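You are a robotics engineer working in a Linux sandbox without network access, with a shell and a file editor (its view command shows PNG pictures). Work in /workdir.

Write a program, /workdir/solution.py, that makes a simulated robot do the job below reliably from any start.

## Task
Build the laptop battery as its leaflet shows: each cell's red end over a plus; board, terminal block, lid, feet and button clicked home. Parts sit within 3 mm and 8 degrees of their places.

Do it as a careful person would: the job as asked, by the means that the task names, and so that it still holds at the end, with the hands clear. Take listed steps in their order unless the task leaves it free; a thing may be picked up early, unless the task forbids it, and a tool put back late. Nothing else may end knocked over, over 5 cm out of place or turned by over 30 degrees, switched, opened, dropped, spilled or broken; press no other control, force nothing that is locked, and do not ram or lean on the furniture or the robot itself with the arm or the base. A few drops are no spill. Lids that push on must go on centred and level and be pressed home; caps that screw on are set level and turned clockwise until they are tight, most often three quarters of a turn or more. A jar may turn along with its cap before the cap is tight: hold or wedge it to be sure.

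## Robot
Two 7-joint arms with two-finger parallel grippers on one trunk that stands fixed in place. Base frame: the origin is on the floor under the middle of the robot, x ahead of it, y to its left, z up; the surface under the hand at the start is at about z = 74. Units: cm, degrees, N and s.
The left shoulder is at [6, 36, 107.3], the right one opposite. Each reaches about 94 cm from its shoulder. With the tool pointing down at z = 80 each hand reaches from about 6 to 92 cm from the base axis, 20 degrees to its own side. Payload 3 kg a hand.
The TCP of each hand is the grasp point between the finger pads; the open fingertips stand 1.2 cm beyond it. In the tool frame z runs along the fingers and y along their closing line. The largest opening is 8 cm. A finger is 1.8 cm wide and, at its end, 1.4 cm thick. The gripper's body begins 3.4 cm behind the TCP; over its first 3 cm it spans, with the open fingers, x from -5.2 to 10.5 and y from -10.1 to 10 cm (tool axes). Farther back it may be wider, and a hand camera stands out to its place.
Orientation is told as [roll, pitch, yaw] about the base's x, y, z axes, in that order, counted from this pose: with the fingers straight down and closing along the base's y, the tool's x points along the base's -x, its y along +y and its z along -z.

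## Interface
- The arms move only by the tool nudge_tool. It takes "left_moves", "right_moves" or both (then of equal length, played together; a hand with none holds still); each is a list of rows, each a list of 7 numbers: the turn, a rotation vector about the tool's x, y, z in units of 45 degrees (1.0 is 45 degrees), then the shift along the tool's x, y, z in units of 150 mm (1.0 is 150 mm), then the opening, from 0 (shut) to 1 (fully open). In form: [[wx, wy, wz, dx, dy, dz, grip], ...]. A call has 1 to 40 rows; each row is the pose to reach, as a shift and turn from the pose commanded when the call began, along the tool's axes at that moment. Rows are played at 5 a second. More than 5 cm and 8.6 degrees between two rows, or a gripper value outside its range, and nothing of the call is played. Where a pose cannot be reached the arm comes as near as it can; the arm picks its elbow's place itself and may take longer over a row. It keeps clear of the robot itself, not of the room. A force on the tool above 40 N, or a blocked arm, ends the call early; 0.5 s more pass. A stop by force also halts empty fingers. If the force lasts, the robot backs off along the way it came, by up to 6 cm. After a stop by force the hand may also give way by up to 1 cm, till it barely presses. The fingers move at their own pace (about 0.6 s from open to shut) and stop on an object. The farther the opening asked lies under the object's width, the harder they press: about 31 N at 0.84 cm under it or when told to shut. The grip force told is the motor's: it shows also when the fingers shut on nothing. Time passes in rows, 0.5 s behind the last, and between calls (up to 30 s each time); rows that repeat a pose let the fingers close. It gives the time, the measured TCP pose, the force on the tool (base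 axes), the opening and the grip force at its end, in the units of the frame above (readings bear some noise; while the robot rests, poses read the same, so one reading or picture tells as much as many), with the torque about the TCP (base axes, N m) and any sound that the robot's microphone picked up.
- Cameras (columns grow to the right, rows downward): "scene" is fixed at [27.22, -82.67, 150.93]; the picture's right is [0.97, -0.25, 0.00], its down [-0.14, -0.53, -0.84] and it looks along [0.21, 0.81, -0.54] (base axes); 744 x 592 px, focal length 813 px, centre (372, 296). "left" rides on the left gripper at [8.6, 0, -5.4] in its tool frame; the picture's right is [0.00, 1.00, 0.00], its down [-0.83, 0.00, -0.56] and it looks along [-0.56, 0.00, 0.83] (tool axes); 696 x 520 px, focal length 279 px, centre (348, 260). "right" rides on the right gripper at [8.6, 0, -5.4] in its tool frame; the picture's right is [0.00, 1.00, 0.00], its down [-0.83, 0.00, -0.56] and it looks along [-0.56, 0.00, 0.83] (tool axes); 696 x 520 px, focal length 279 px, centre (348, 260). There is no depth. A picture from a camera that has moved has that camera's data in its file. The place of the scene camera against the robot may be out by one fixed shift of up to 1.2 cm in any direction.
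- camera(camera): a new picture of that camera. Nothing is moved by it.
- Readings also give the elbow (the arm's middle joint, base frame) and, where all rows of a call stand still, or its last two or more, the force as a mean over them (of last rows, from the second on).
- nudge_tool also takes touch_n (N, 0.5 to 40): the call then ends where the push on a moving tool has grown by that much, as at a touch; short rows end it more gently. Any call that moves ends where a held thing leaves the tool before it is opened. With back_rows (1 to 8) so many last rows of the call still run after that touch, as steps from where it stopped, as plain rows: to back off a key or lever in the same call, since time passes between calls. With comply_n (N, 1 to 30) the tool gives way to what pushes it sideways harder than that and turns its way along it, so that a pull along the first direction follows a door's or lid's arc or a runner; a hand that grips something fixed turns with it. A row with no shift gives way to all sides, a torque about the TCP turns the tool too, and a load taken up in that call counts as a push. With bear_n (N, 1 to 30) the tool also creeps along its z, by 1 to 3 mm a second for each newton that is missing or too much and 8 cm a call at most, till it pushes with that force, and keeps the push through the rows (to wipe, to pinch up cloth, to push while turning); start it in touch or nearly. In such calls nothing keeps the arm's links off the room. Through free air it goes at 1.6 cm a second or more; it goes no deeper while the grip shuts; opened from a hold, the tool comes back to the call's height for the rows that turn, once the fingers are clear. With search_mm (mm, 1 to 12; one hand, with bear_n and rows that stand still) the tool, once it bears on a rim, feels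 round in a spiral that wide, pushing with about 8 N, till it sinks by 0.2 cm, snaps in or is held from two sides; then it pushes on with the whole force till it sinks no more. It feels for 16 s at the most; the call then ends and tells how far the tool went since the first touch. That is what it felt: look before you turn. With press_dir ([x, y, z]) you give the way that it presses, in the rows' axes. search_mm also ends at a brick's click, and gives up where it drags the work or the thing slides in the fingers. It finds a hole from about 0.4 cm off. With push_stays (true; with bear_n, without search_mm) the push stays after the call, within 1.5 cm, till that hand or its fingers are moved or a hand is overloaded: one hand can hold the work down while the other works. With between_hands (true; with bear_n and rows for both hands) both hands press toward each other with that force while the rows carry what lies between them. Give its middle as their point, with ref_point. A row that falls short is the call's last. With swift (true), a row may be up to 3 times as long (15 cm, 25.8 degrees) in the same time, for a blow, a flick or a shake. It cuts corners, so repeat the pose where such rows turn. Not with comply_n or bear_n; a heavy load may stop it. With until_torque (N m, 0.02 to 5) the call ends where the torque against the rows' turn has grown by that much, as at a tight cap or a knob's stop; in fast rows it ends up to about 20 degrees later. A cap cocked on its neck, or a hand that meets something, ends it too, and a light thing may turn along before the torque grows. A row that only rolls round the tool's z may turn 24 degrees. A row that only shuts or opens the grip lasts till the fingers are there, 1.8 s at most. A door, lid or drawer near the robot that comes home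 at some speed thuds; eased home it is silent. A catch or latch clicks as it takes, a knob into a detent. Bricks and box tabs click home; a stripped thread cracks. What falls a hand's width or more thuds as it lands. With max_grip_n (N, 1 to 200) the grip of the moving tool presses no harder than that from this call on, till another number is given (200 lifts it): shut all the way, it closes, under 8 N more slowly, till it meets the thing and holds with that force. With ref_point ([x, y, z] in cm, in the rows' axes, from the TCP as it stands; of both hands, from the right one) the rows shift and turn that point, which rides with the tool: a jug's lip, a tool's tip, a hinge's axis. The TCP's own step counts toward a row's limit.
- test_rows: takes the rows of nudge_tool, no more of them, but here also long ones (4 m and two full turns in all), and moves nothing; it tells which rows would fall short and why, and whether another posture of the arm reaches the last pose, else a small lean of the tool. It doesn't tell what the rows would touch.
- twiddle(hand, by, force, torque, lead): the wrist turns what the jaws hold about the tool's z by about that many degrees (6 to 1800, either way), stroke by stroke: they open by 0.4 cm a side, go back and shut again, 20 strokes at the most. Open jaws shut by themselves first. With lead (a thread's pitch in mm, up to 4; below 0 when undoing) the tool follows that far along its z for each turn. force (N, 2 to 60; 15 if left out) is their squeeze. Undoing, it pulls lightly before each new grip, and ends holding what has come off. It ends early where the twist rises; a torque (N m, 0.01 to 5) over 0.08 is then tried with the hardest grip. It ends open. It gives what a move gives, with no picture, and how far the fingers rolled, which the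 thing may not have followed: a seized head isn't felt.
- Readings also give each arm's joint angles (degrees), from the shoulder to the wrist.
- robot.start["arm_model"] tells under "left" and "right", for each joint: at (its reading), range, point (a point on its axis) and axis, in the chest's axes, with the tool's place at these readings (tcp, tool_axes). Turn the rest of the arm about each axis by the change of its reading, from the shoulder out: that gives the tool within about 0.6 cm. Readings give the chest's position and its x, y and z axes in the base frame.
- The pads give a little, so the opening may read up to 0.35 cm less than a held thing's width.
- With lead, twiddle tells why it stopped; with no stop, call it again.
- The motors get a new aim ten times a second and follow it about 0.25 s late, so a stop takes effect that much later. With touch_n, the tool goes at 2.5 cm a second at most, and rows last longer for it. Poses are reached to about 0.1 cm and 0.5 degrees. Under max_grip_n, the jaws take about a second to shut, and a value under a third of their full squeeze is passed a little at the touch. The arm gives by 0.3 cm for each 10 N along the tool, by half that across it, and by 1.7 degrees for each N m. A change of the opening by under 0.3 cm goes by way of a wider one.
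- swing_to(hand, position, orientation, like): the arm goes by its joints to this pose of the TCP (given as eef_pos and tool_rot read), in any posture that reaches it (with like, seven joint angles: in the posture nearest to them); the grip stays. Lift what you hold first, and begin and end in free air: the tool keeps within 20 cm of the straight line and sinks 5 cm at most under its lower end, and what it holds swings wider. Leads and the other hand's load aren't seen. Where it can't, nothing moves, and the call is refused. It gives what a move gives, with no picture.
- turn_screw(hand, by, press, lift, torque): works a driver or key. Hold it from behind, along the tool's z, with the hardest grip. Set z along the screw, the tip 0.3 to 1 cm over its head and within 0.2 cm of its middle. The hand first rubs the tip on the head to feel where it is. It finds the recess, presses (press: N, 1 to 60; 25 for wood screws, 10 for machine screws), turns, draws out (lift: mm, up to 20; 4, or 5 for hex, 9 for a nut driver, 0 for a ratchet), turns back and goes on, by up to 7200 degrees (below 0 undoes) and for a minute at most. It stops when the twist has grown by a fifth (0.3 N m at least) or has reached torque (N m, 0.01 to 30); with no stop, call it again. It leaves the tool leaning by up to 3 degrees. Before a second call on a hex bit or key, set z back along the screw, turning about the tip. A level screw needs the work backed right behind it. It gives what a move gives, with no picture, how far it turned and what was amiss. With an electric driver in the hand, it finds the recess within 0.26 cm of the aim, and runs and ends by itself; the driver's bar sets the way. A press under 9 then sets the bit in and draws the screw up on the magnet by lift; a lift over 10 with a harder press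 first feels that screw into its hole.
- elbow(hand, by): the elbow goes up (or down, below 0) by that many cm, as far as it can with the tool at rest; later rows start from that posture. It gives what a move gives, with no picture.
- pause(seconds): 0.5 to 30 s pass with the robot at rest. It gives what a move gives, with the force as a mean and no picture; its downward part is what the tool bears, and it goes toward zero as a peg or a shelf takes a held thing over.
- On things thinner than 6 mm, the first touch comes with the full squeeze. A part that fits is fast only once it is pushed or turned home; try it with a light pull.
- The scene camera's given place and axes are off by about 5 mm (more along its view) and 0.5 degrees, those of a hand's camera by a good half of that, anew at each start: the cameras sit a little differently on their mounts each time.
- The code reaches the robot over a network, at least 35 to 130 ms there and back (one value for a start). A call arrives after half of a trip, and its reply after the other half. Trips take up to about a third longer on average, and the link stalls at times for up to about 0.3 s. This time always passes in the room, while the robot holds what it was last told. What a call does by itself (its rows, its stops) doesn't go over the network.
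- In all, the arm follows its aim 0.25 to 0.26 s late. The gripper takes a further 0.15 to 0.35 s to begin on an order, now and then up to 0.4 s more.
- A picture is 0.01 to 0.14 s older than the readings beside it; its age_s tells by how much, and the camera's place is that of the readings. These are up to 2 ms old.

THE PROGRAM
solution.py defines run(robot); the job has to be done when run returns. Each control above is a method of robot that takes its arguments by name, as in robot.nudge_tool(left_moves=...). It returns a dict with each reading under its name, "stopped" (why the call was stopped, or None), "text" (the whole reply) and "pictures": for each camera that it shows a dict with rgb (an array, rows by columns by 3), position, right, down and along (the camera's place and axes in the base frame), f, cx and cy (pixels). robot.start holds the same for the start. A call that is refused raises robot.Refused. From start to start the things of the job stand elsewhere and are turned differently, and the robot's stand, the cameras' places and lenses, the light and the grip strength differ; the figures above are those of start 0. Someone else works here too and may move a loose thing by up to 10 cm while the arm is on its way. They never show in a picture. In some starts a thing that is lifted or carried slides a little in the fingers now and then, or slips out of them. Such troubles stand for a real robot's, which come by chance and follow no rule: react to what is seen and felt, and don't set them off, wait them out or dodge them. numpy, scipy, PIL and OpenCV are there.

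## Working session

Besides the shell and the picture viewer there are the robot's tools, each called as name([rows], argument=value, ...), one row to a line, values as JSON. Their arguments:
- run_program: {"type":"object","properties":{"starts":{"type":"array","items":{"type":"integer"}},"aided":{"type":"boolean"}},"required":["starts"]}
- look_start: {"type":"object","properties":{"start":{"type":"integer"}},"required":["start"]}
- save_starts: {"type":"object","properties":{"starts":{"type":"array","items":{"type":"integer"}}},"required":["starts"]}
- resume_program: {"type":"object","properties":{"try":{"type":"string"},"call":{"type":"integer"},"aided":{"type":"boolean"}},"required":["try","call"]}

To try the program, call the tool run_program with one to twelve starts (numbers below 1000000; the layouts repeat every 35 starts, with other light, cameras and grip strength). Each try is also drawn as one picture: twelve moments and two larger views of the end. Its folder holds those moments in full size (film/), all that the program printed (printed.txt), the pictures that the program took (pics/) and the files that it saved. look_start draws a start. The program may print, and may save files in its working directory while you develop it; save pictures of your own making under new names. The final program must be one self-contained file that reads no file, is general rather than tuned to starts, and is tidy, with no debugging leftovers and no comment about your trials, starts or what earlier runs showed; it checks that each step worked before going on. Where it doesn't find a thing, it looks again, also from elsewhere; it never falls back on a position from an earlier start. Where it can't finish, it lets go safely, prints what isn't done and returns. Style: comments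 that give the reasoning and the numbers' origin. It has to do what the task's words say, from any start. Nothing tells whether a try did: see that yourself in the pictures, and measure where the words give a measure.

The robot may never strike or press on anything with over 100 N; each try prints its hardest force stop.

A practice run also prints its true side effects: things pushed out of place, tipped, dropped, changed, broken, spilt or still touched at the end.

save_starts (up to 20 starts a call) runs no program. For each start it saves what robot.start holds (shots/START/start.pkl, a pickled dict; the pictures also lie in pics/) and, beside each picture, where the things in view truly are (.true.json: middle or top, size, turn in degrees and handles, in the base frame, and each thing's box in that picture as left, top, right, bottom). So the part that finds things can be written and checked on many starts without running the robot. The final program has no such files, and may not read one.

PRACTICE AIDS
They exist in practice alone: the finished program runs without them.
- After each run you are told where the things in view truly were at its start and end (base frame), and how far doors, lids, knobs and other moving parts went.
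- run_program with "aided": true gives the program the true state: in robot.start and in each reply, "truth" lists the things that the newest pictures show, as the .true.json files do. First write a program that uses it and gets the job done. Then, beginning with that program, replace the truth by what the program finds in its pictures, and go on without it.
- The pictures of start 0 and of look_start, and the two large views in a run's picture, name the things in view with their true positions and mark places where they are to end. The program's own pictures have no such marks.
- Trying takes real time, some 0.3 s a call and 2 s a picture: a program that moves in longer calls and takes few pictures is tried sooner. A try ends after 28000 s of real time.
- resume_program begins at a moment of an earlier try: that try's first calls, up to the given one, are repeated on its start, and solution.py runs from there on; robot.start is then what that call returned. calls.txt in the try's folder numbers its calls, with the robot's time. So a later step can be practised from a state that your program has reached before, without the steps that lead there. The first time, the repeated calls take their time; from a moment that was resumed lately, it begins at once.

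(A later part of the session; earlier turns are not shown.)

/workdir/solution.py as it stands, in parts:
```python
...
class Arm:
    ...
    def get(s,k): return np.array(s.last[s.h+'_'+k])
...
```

View /workdir/out/a.png

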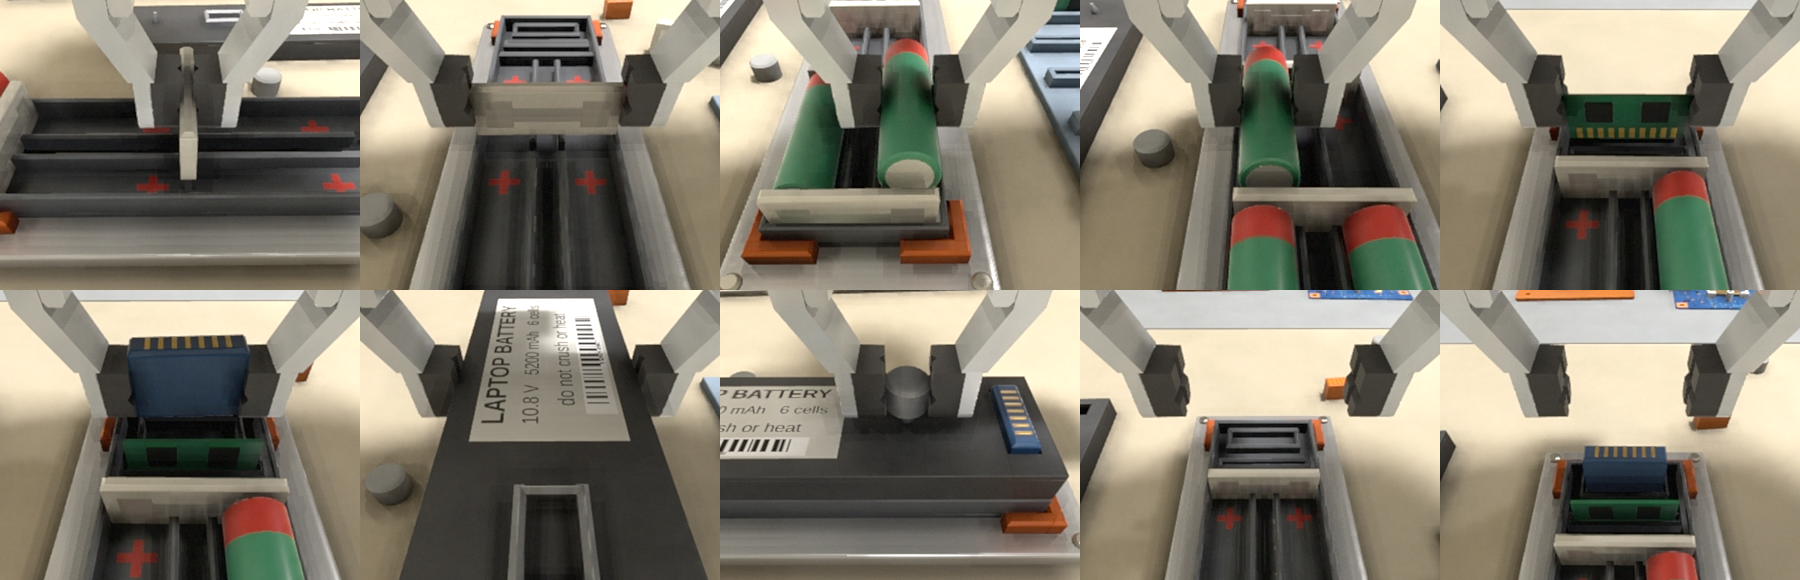

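View /workdir/out/b.png

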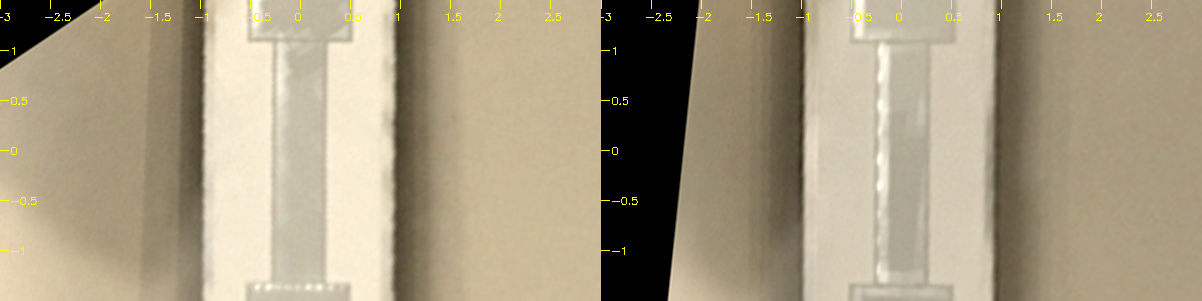

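```bash
cd /workdir && mkdir -p dev/src && cat > dev/src/10_geometry.py <<'E'
import itertools
from dataclasses import dataclass, field
from functools import cached_property

import cv2
import numpy as np
from numpy.linalg import inv, norm
from scipy.optimize import least_squares
from scipy.spatial.transform import Rotation


class Setback(Exception):
    """A step did not work; the caller looks again and tries anew."""


# ---------------------------------------------------------------------------
# Geometry. Poses are 4 x 4 matrices; lengths are in cm, angles in degrees.
# ---------------------------------------------------------------------------

UP = np.array([0.0, 0.0, 1.0])


def shift(x=0.0, y=0.0, z=0.0):
    pose = np.eye(4)
    pose[:3, 3] = x, y, z
    return pose


def turn(x=0.0, y=0.0, z=0.0):
    """The pose that turns by this rotation vector."""
    pose = np.eye(4)
    pose[:3, :3] = cv2.Rodrigues(np.radians([x, y, z]))[0]
    return pose


def nudged(pose, change):
    """The pose shifted by change[:3] and turned by change[3:], in its own axes."""
    return pose @ shift(*change[:3]) @ turn(*change[3:])


def difference(pose, other):
    """The change for which nudged(pose, change) gives other."""
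    step = inv(pose) @ other
    return np.r_[step[:3, 3], Rotation.from_matrix(step[:3, :3]).as_rotvec(degrees=True)]


def place_of(pose):
    return pose[:3, 3]


def yaw_of(pose):
    return np.degrees(np.arctan2(pose[1, 0], pose[0, 0]))


def carry(pose, points):
    """Points given in the pose's frame, told in the outer frame."""
    return np.asarray(points, float) @ pose[:3, :3].T + pose[:3, 3]


def unit(vectors):
    return vectors / np.maximum(norm(vectors, axis=-1, keepdims=True), 1e-9)


def angle_between(a, b):
    return np.degrees(np.arctan2(norm(np.cross(a, b)), np.dot(a, b)))


def swing(a, b):
    """The shortest rotation vector that takes direction a to direction b."""
    return unit(np.cross(a, b)) * angle_between(a, b)


def wrap(degrees):
    return (degrees + 180.0) % 360.0 - 180.0


def box(pose, x, y, z):
    """The box with these (low, high) spans in the pose's frame, as (middle pose, half sizes)."""
    spans = np.array([x, y, z], float)
    return pose @ shift(*spans.mean(1)), abs(spans[:, 1] - spans[:, 0]) / 2


def corners(solid):
    middle, half = solid
    return carry(middle, np.array(list(itertools.product((-1, 1), repeat=3))) * half)


def gaps(these, those):
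    """Gap between each of these boxes and each of those (below 0: overlap), by separating axes."""
    a, half_a = (np.array(column) for column in zip(*these))
    b, half_b = (np.array(column) for column in zip(*those))
    relative = inv(a)[:, None] @ b[None]
    axes_b = relative[..., :3, :3].swapaxes(-1, -2)
    axes_a = np.broadcast_to(np.eye(3), axes_b.shape)
    mixed = np.cross(axes_a[..., :, None, :], axes_b[..., None, :, :]).reshape(len(a), len(b), 9, 3)
    axes = unit(np.concatenate([axes_a, axes_b, mixed + 1e-7], axis=2))
    apart = abs(axes @ relative[..., :3, 3:])
    reach_a = abs(axes) @ half_a[:, None, :, None]
    reach_b = abs(axes @ relative[..., :3, :3]) @ half_b[None, :, :, None]
    return (apart - reach_a - reach_b).max(axis=(2, 3))


E
cat > dev/src/30_arm.py <<'E'
# ---------------------------------------------------------------------------
# The arm. The kit lies before the left shoulder, so the left hand does the
# whole job and only one camera has to be calibrated.
# ---------------------------------------------------------------------------

FINGERS_DOWN = np.diag([-1.0, 1.0, -1.0, 1.0])  # the tool's axes at roll = pitch = yaw = 0
FULL_OPENING = 8.0
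TIP = 1.24             # the fingertips touch the table with the TCP this high above it
FINGER_HALF = 0.9      # half a finger's width
WRIST_BACK = 20.7      # the wrist centre lies this far behind the TCP (from arm_model) ...
WRIST_ASIDE = 8.8      # ... and this far from the tool's axis
UPPER_ARM, FOREARM = 32.7, 39.3
ROW_TURN = 7.5         # a row may turn by 8.6 degrees
ROWS_PER_CALL = 22     # keeps a call's whole turn under 180 degrees


def tool_pose(position, yaw=0.0, pitch=0.0):
    """Fingers down, turned by yaw, then tipped about the closing line (above 0: camera up)."""
    return shift(*position) @ turn(z=yaw) @ turn(y=pitch) @ FINGERS_DOWN


def finger_boxes(tool, opening):
    """Both fingertips, then the wider finger roots."""
    half = opening / 2
    tips = [box(tool, (-FINGER_HALF, FINGER_HALF), (s * half, s * (half + 1.45)), (-1.3, TIP))
            for s in (-1, 1)]
    roots = [box(tool, (-1.05, 1.05), (s * (half + 0.6), s * (half + 2.7)), (-3.4, -1.1))
             for s in (-1, 1)]
    return tips + roots


def body_boxes(tool):
    """Gripper body, its side box, the camera and the last link, as the other hand saw them."""
    return [box(tool, (-2.3, 2.3), (-10.4, 10.4), (-13.0, -3.4)),
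            box(tool, (-5.3, 0.0), (-1.8, 1.8), (-8.6, -4.6)),
            box(tool, (0.0, 11.2), (-1.5, 1.5), (-10.0, -5.1)),
            box(tool, (-4.6, 4.6), (-4.6, 4.6), (-30.0, -11.0))]


class Arm:
    """One arm, moved to poses given in the base frame."""

    def __init__(self, robot, side):
        self.robot, self.side = robot, side
        self.reply = robot.start
        self.aim = self.pose
        self.opening = min(self.width, FULL_OPENING)
        self.sounds = []
        model = robot.start["arm_model"][side]
        self.shoulder = np.add(robot.start["chest position"], model["point"][0])

    def reading(self, name):
        return np.array(self.reply[f"{self.side}_{name}"], float)

    @property
    def pose(self):
        roll, pitch, yaw = self.reading("tool_rot")
        return (shift(*self.reading("eef_pos")) @ turn(z=yaw) @ turn(y=pitch) @ turn(x=roll)
                @ FINGERS_DOWN)

    @property
    def width(self):
        return float(self.reading("width"))

    def bearing(self, position):
        x, y = (position - self.shoulder)[:2]
        return np.degrees(np.arctan2(y, x))

    def coordinates(self, tool):
        """Place, lean and yaw, the yaw counted so that no turn crosses the last joint's stop."""
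        lean = swing(-UP, tool[:3, 2])
        yaw = yaw_of(turn(*-lean) @ tool @ FINGERS_DOWN)
        middle = self.bearing(place_of(tool)) - 45  # that joint runs from -209 to 119
        return np.r_[place_of(tool), lean, middle + wrap(yaw - middle)]

    def wrist(self, tool):
        """Frame at the wrist centre: z along the tool, x towards the shoulder."""
        along = tool[:3, 2]
        behind = place_of(tool) - WRIST_BACK * along
        level = unit((self.shoulder - behind) * [1, 1, 0])
        inward = unit(level - along * (level @ along))
        frame = shift(*(behind + WRIST_ASIDE * inward))
        frame[:3, :3] = np.c_[inward, np.cross(along, inward), along]
        return frame

    def reaches(self, tool):
        """A quick check that elbow, wrist and last joint stay some degrees inside their ranges."""
        wrist = self.wrist(tool)
        home = self.shoulder - place_of(wrist)
        span = norm(home)
        if not 24.0 < span < UPPER_ARM + FOREARM - 1.3:
            return False
        rise = np.arcsin(home[2] / span) + np.arccos(
            (span ** 2 + FOREARM ** 2 - UPPER_ARM ** 2) / (2 * span * FOREARM))
        to_elbow = unit(home * [1, 1, 0]) * np.cos(rise) + UP * np.sin(rise)
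        bend = np.degrees(np.arctan2(to_elbow @ wrist[:3, 0], -to_elbow @ wrist[:3, 2]))
        twist = self.coordinates(tool)[6] - self.bearing(place_of(tool))
        return bend > 0 and -190 < twist < 105

    def line(self, start, goal, step):
        """Evenly spaced poses from start (left out) to goal."""
        a, b = self.coordinates(start), self.coordinates(goal)
        count = int(max(norm(b[:3] - a[:3]) / step, norm(b[3:] - a[3:]) / ROW_TURN)) + 1
        return [shift(*c[:3]) @ turn(*c[3:6]) @ turn(z=c[6]) @ FINGERS_DOWN
                for c in np.linspace(a, b, count + 1)[1:]]

    def rows(self, poses):
        changes = [difference(self.aim, pose) for pose in poses]
        rows = [np.r_[c[3:] / 45, c[:3] / 15, self.opening / FULL_OPENING] for c in changes]
        return {f"{self.side}_moves": np.array(rows).tolist()}

    def play(self, poses, trust=0.4, **options):
        """Play one call and return why it stopped early, if it did.

        Rows count from the commanded pose, which is not reported. Our estimate of it is
        drawn towards each reading by `trust`, which also works off what friction leaves.
        """
        self.reply = self.robot.nudge_tool(**self.rows(poses), **options)
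        if self.reply.get("heard"):
            self.sounds.append(str(self.reply["heard"]))
        miss = difference(poses[-1], self.pose)
        on_course = norm(miss[:3]) < 0.2 and norm(miss[3:]) < 0.8 and not self.reply["stopped"]
        self.aim = nudged(poses[-1], miss * (trust if on_course else 1.0))
        return self.reply["stopped"]

    def move(self, goal, step=4.0, rest=0, **options):
        """Go straight to goal and rest there for some rows; return why it stopped, if it did."""
        poses = self.line(self.aim, goal, step)
        while len(poses) > ROWS_PER_CALL:
            stopped = self.play(poses[:ROWS_PER_CALL - 4], **options)
            if stopped or norm(difference(poses[ROWS_PER_CALL - 5], self.pose)[:3]) > 2.0:
                return stopped or "fell short"
            poses = self.line(self.aim, goal, step)
        return self.play(poses + [goal] * rest, **options)

    def settle(self, goal, within=0.04):
        """Repeat a pose until the reading agrees with it; one move leaves about 0.1 cm."""
        for _ in range(5):
            miss = difference(goal, self.pose)
            if norm(miss[:2]) < within and abs(miss[2]) < 2 * within and norm(miss[3:]) < 8 * within:
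                return
            if self.move(goal, rest=1, trust=0.6):
                raise Setback("the hand met something")

    def set_opening(self, opening, **options):
        self.opening = float(np.clip(opening, 0.0, FULL_OPENING))
        return self.play([self.aim] * 3, trust=0.0, **options)

    def could_follow(self, poses):
        """Ask the robot itself whether it reaches these poses, one after the other."""
        return "fall short" not in self.robot.test_rows(**self.rows(poses))["text"]


E
cat > dev/src/40_views.py <<'E'
# ---------------------------------------------------------------------------
# Pictures
# ---------------------------------------------------------------------------

def sample(image, pixels):
    """Bilinear values of the image at an array of (column, row) places; 0 outside it."""
    flat = pixels.reshape(-1, 2).astype(np.float32)
    width = 1024  # cv2.remap takes maps of fewer than 32767 rows and columns
    padded = np.pad(flat, ((0, width - len(flat) % width), (0, 0))).reshape(-1, width, 2)
    values = cv2.remap(image, padded, None, cv2.INTER_LINEAR)
    depth = image.shape[2:]
    return values.reshape(-1, *depth)[:len(flat)].reshape(*pixels.shape[:-1], *depth)


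def blur(image, sigma):
    return cv2.GaussianBlur(image, (0, 0), sigma)


def slopes(image):
    """Change per pixel along the columns and along the rows."""
    return (cv2.Sobel(image, cv2.CV_32F, 1, 0, scale=1 / 8),
            cv2.Sobel(image, cv2.CV_32F, 0, 1, scale=1 / 8))


def ramp(value, low, high):
    return np.clip((value - low) / (high - low), 0.0, 1.0)


def peaks(score, radius, least, count):
    """(row, column) of the highest local maxima."""
    score = score.astype(np.float32)
    around = cv2.dilate(score, np.ones((2 * radius + 1,) * 2, np.uint8))
    found = np.argwhere((score >= around) & (score > least))
    return [tuple(at) for at in found[np.argsort(-score[tuple(found.T)])][:count]]


def plane_grid(frame, x, y, pitch):
    """Points of the frame's xy plane: x grows along the columns, y along the rows."""
    xs, ys = np.meshgrid(np.arange(x[0], x[1] + 1e-6, pitch), np.arange(y[0], y[1] + 1e-6, pitch))
    return carry(frame, np.dstack([xs, ys, np.zeros_like(xs)]))


def camera_pose(picture):
    pose = shift(*picture["position"])
    axes = np.c_[picture["right"], picture["down"], picture["along"]]
    pose[:3, :3] = Rotation.from_matrix(axes).as_matrix()
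    return pose


class View:
    """A picture of the hand camera, with the tool's pose and opening when it was taken."""

    def __init__(self, picture, tool, opening, mount):
        self.rgb = np.ascontiguousarray(picture["rgb"], np.uint8)
        self.focal = picture["f"]
        self.centre = np.array([picture["cx"], picture["cy"]]) - 0.5
        self.tool, self.opening, self.mount = tool, opening, mount

    @property
    def eye(self):
        return place_of(self.tool @ self.mount)

    def project(self, points):
        local = carry(inv(self.tool @ self.mount), points)
        return local[..., :2] / np.maximum(local[..., 2:], 0.01) * self.focal + self.centre

    @cached_property
    def unhidden(self):
        """1 where the hand's own fingers are not in the way."""
        mask = np.zeros(self.rgb.shape[:2], np.uint8)
        mask[3:-40, 3:-3] = 1  # the gripper's body can fill the last rows
        for solid in finger_boxes(self.tool, self.opening):
            outline = cv2.convexHull(self.project(corners(solid)).round().astype(np.int32))
            cv2.fillConvexPoly(mask, outline, 0)
        return cv2.erode(mask, np.ones((7, 7), np.uint8))

    def shows(self, points):
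        return sample(self.unhidden, self.project(points)) > 0

    @cached_property
    def tones(self):
        """Log brightness, log(red / green), log(blue / green): a shadow changes only the first."""
        red, green, blue = np.moveaxis(np.log(blur(self.rgb.astype(np.float32), 0.7) + 8), 2, 0)
        return np.dstack([(red + 2 * green + blue) / 4, red - green, blue - green])

    def tones_at(self, points):
        return sample(self.tones, self.project(points))


E
cat > dev/src/50_tray.py <<'E'
# ---------------------------------------------------------------------------
# Finding the tray by its six red pluses, which also calibrate the camera
# ---------------------------------------------------------------------------

TABLE_ABOUT = 74.0     # given with the task; the calibration refines it
PLUSES = np.array([(x, y, 1.12) for x in (-7.2, 0.0, 7.2) for y in (-1.7, 1.7)])


def spot_tray(view):
    """The tray's rough frame, if six red marks in this picture form its pattern."""
    pitch = 0.15
    x, y, _ = view.eye
    grid = plane_grid(shift(x, y, TABLE_ABOUT + PLUSES[0, 2]), (-25, 40), (-40, 40), pitch)
    redness = view.tones_at(grid)[..., 1]
    seen = cv2.erode(view.shows(grid).astype(np.uint8), np.ones((9, 9), np.uint8))
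    marks = (blur(redness, 0.25 / pitch) - blur(redness, 0.8 / pitch)) * seen
    best, best_score = None, 0.04
    for at in peaks(marks, 6, best_score, 80):
        # The kit faces the robot, with the tray's terminal end to the right.
        for yaw in np.arange(-150.0, -30.0, 1.0):
            frame = shift(*grid[at]) @ turn(z=yaw) @ shift(*-PLUSES[2])
            score = sample(marks, (carry(frame, PLUSES) - grid[0, 0])[:, :2] / pitch).min()
            if score > best_score:
                best, best_score = frame, score
    return best


def plus_pixel(view, tray, plus):
    """The pixel at the middle of this plus, or None where it is not in plain view."""
    ray = carry(inv(tray), view.eye) - plus
    if abs(ray[1]) > 0.36 * ray[2]:  # from farther aside, the tray's wall hides an arm of it
        return None
    middle, pitch = plus, 0.04
    for _ in range(3):
        grid = plane_grid(shift(*middle), (-1, 1), (-1, 1), pitch)
        if not view.shows(carry(tray, grid)).all():
            return None
        rgb = sample(view.rgb, view.project(carry(tray, grid))).astype(np.float32)
        redness = (rgb[..., 0] - rgb[..., 1]) / (rgb[..., 0] + rgb[..., 1] + 10)
        ground, top = np.percentile(redness, (40, 95))
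        if top - ground < 0.1:
            return None
        weight = ramp((redness - ground) / (top - ground), 0.3, 0.7)
        middle = (grid * weight[..., None]).sum((0, 1)) / weight.sum()
    whole = 0.55 < weight.sum() * pitch ** 2 < 1.0  # a plus covers 0.75 square cm
    return view.project(carry(tray, middle)) if whole else None


def plus_sightings(views, tray):
    found = [(view, plus, plus_pixel(view, tray, plus)) for view in views for plus in PLUSES]
    return [sighting for sighting in found if sighting[2] is not None]


def calibrate(views, tray):
    """The tray's frame and the camera's true mount, from views at different yaws and pitches."""
    given = views[0].mount

    def unpack(values):
        return nudged(tray, np.r_[values[:3], 0, 0, values[3]]), nudged(given, values[4:])

    def misses(values):
        frame, mount = unpack(values)
        for view in views:
            view.mount = mount
        errors = [view.project(carry(frame, plus)) - pixel for view, plus, pixel in sightings]
        return np.r_[np.ravel(errors), 0.3 * values[4:]]  # the mount is near the given one

    values = np.zeros(10)
    for _ in range(3):
        sightings = plus_sightings(views, unpack(values)[0])
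        if len(sightings) < 2 * len(views):
            raise Setback("too few pluses are in view")
        values = least_squares(misses, values, loss="soft_l1", f_scale=0.3, diff_step=None).x
        errors = misses(values)
    if np.median(abs(errors)) > 0.6:
        raise Setback("the views of the pluses disagree")
    return unpack(values)


E
cat > dev/harness.py <<'E'


# ======================= practice harness (not part of the final program) =======================
import json as _json, time as _time, traceback as _tb, builtins as _bi
_LOG = open('log.txt', 'w'); _META = open('views.jsonl', 'w'); _T0=_time.time()
def dbg(*a): _bi.print(*[np.round(x,2) if isinstance(x,(np.ndarray,float)) else x for x in a], file=_LOG, flush=True)
def print(*a): _bi.print(*a); dbg('PRINT',*a)
class _Spy:
    def __init__(s, robot):
        s._r = robot; s.start = robot.start; s.Refused = robot.Refused; s.last = robot.start; s.n = 0; s.pics = 0; s.truth = robot.start.get('truth')
    def __getattr__(s, name):
        f = getattr(s._r, name)
        def call(**kw):
            r = f(**kw); s.n += 1
            if name == 'camera':
                s.truth = r.get('truth'); p = r['pictures'][kw['camera']]
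                _META.write(_json.dumps(dict(n=s.n, cam=kw['camera'], pos=s.last['left_eef_pos'], rot=s.last['left_tool_rot'], w=s.last['left_width'], truth=s.truth)) + '\n'); _META.flush()
                dbg('  . %d pic %d' % (s.n, s.pics)); s.pics += 1
            elif name == 'test_rows': dbg('  . %d test' % s.n, r['text'][:150])
            else:
                s.last = r
                extra = {k: v for k, v in r.items() if not k.startswith(('left_', 'right_', 'chest', 'stop', 'left joints', 'right joints')) and k not in ('text', 'truth', 'pictures', 'time_s')}
                dbg('  . %d t%.0f' % (s.n, r['time_s']), {k: v for k, v in kw.items() if not k.endswith('moves')} or '', r['left_eef_pos'], r['left_tool_rot'], 'F', r['left_contact_force'], 'w', r['left_width'], 'q', [round(q) for q in r['left_joint angles']], 'e', round(r['left_elbow'][1]), (r['stopped'] or '')[8:100], extra or '')
            return r
        return call
_run = run
def run(robot):
    global SPY
    SPY = _Spy(robot)
    try: _run(SPY)
    except BaseException:
        dbg(_tb.format_exc()); raise
    finally: dbg('REAL', round(_time.time()-_T0), 'cpu', round(_time.process_time()))
E
cat > dev/collect.py <<'E'
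def run(robot):
    right=Arm(robot,'right'); arm=Arm(robot,'left')
    right.move(tool_pose((38,-48,108)))
    mount=inv(arm.pose)@camera_pose(robot.start['pictures']['left'])
    def look(goal):
        arm.move(goal,rest=2)
        return View(robot.camera(camera='left')['pictures']['left'],arm.pose,arm.width,mount)
    def at(eye,yaw,pitch):
        t=tool_pose((0,0,0),yaw,pitch); return shift(*(eye-place_of(t@mount)))@t
    v=look(tool_pose((55,22,100),0,10)); tray=spot_tray(v); dbg(place_of(tray),yaw_of(tray))
    y0=yaw_of(tray)+90; views=[]
    for u,h,yaw,pitch in ((-8,15,-85,0),(-3,17,-85,24),(0,16,0,0),(3,17,75,24),(8,15,75,0)):
        views.append(look(at(carry(tray,(u,0,h)),y0+yaw,pitch)))
    m0=mount; tray,mount=calibrate(views,tray); dbg('CAL',place_of(tray),yaw_of(tray),difference(m0,mount))
    np.savez('cal.npz',tray=tray,mount=mount)
    look(at(carry(tray,(-12,0,27)),y0+75,0))
    for u,v_ in ((-23,7),(-23,-8),(-23,-22),(-4,-22),(14,-22),(26,-17),(24,-4),(20,6),(8,-8),(-6,-8),(0,6)):
        eye=carry(tray,(u,v_,25))
        for k in range(30):
            g=[at(eye,y0,p) for p in (12,0,20)]; g=[x for x in g if arm.reaches(x)]
            if g: break
            eye=eye+unit((np.array([52,30,0])-eye)*[1,1,0])
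        look(g[0])
E
cat dev/src/{10,30,40,50}_*.py dev/collect.py dev/harness.py > solution.py; python3 -c "import ast;ast.parse(open('solution.py').read())"
```

```text
(no output)
```

run_program(starts=[0], aided=true)

```text
start 0: the program ran to its end; ended at 44 s after 37 calls; force stops 0; side effects: none; picture: runs/009_start0/film.png
truly, at the start (base frame, cm): battery cell middle [47.9, 43.6, 74.9], turned 77.0 degrees; battery cell middle [79.1, 46.6, 74.9], turned -14.0 degrees; battery cell middle [67.1, 38.0, 74.9], turned -34.0 degrees; battery cell middle [43.3, 34.8, 74.9], turned 123.0 degrees; battery cell middle [84.0, 53.7, 74.9], turned -155.0 degrees; battery cell middle [69.2, 47.3, 75.3], turned -73.0 degrees; contact plate middle [55.9, 37.1, 74.9], turned -46.0 degrees; contact plate middle [75.4, 37.3, 74.9], turned -103.0 degrees; contact plate middle [43.4, 24.0, 74.9], turned 152.0 degrees; contact plate middle [54.3, 8.5, 74.9], turned -115.0 degrees; protection board middle [51.2, 15.5, 75.4], turned -90.0 degrees; terminal block middle [46.6, 4.9, 75.2], turned -151.0 degrees; battery lid middle [76.7, 17.4, 74.9], turned -89.0 degrees; battery foot middle [70.4, 21.7, 74.5], turned -115.0 degrees; battery foot middle [53.2, -5.2, 74.5], turned 62.0 degrees; release button middle [58.1, 1.8, 74.6], turned -174.0 degrees
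truly, at the end (base frame, cm): battery cell middle [79.1, 46.6, 74.9], turned -14.0 degrees; battery cell middle [67.1, 38.0, 74.9], turned -34.0 degrees; battery cell middle [84.0, 53.7, 74.9], turned -155.0 degrees; battery cell middle [69.2, 47.3, 75.3], turned -73.0 degrees; contact plate middle [75.4, 37.3, 74.9], turned -103.0 degrees; contact plate middle [54.3, 8.5, 74.9], turned -115.0 degrees; terminal block middle [46.6, 4.9, 75.2], turned -151.0 degrees; battery lid middle [76.7, 17.4, 74.9], turned -89.0 degrees; battery foot middle [70.4, 21.7, 74.5], turned -115.0 degrees; battery foot middle [53.2, -5.2, 74.5], turned 62.0 degrees; release button middle [58.1, 1.8, 74.6], turned -174.0 degrees; battery leaflet middle [95.3, 21.2, 87.3], turned -86.0 degrees; battery shell middle [63.7, 20.5, 75.4], turned -90.0 degrees; cell rest middle [63.2, 45.0, 74.3], turned -90.0 degrees; small drive middle [48.5, -37.7, 74.5], turned -86.0 degrees; computer base middle [63.2, -46.5, 77.7], turned -90.0 degrees
```

```bash
cd /workdir; grep -v pic $(ls -d runs/* | tail -1)/log.txt | cut -c1-170
```

```text
  . 1 t3  [44.74, 37.27, 99.91] [0.0, 0.0, 0.0] F [0.4, 0.4, 0.2] w 7.99 q [-4, -22, 2, 154, 1, 49, -3] e 35  
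  . 2 t5  [54.98, 21.94, 99.97] [-0.1, 10.1, 0.0] F [0.4, 0.4, -0.6] w 7.99 q [3, 4, 12, 124, 2, 63, 14] e 34  
[64.07 20.28 74.  ] -90.0
  . 4 t9  [64.88, 19.8, 83.6] [0.0, 0.1, -84.9] F [0.3, -0.5, -0.3] w 7.99 q [-2, 32, 17, 113, -15, 37, -60] e 34  
  . 6 t11  [64.61, 17.7, 82.57] [0.3, 23.7, -84.7] F [0.8, 0.6, 0.2] w 7.99 q [16, 37, 7, 102, -31, 56, -42] e 28  
  . 8 t14  [72.66, 20.34, 84.48] [-0.1, 0.1, -0.2] F [-0.9, -0.4, 0.2] w 7.99 q [11, 40, 2, 95, -2, 45, 14] e 31  
  . 10 t18  [65.5, 22.78, 82.55] [0.1, 24.0, 75.0] F [0.0, -1.6, -0.2] w 7.99 q [5, 33, 3, 110, 32, 45, 58] e 33  
  . 12 t19  [66.2, 20.61, 83.55] [-0.2, -0.2, 75.0] F [0.5, -0.6, 0.2] w 7.99 q [25, 32, -11, 111, 9, 37, 83] e 28  
CAL [63.7  20.54 73.98] -90.08 [ 0.27 -0.43  0.21 -0.19 -0.09  0.2 ]
  . 14 t22  [66.18, 40.92, 96.03] [0.1, -0.1, 74.9] F [-0.2, 0.0, -0.2] w 7.99 q [12, 17, -18, 114, 7, 50, 66] e 35  
  . 16 t25  [78.37, 43.31, 92.12] [0.2, 12.2, 0.3] F [0.3, -0.4, 0.2] w 7.99 q [-3, 51, -4, 61, 2, 80, -6] e 38  
  . 18 t27  [63.2, 43.47, 92.29] [0.0, 11.8, -0.1] F [-0.1, -0.2, 0.1] w 7.99 q [-2, 21, -5, 110, 0, 60, -8] e 37  
  . 20 t29  [49.22, 43.37, 92.22] [0.0, 11.8, -0.1] F [0.6, -0.5, -0.2] w 7.99 q [-2, 1, -7, 140, -2, 51, -8] e 37  
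  . 22 t31  [49.4, 24.46, 92.18] [-0.2, 12.1, 0.0] F [-0.2, -0.2, -0.3] w 7.99 q [9, 2, 5, 138, 4, 51, 11] e 34  
  . 24 t33  [49.39, 6.38, 92.17] [0.1, 12.1, 0.0] F [0.3, 0.3, 0.2] w 7.99 q [20, 13, 13, 124, 4, 54, 30] e 29  
  . 26 t35  [54.28, -5.69, 92.25] [0.1, 12.2, 0.0] F [-0.6, 0.1, -0.3] w 7.99 q [27, 31, 14, 97, 0, 62, 39] e 24  
  . 28 t37  [67.26, -3.64, 92.28] [0.1, 12.1, 0.0] F [0.8, 1.0, 0.3] w 7.99 q [25, 50, 11, 63, -2, 78, 33] e 22  
  . 30 t38  [77.11, 2.92, 94.07] [0.1, 0.2, -0.2] F [0.9, -0.3, 0.4] w 7.99 q [21, 55, 7, 53, -6, 72, 27] e 24  
  . 32 t40  [63.15, 12.26, 92.13] [-0.1, 11.7, 0.0] F [-0.9, -0.2, 0.0] w 7.99 q [13, 28, 9, 101, 0, 62, 22] e 29  
  . 34 t42  [63.25, 26.36, 92.16] [-0.1, 11.7, 0.0] F [-0.8, -0.7, -0.4] w 7.99 q [4, 22, 5, 110, 0, 60, 9] e 34  
  . 36 t44  [77.33, 20.19, 92.12] [0.0, 12.1, 0.0] F [-0.8, 0.3, 0.1] w 7.99 q [9, 52, 5, 60, -2, 80, 13] e 31  
REAL 62 cpu 1
```

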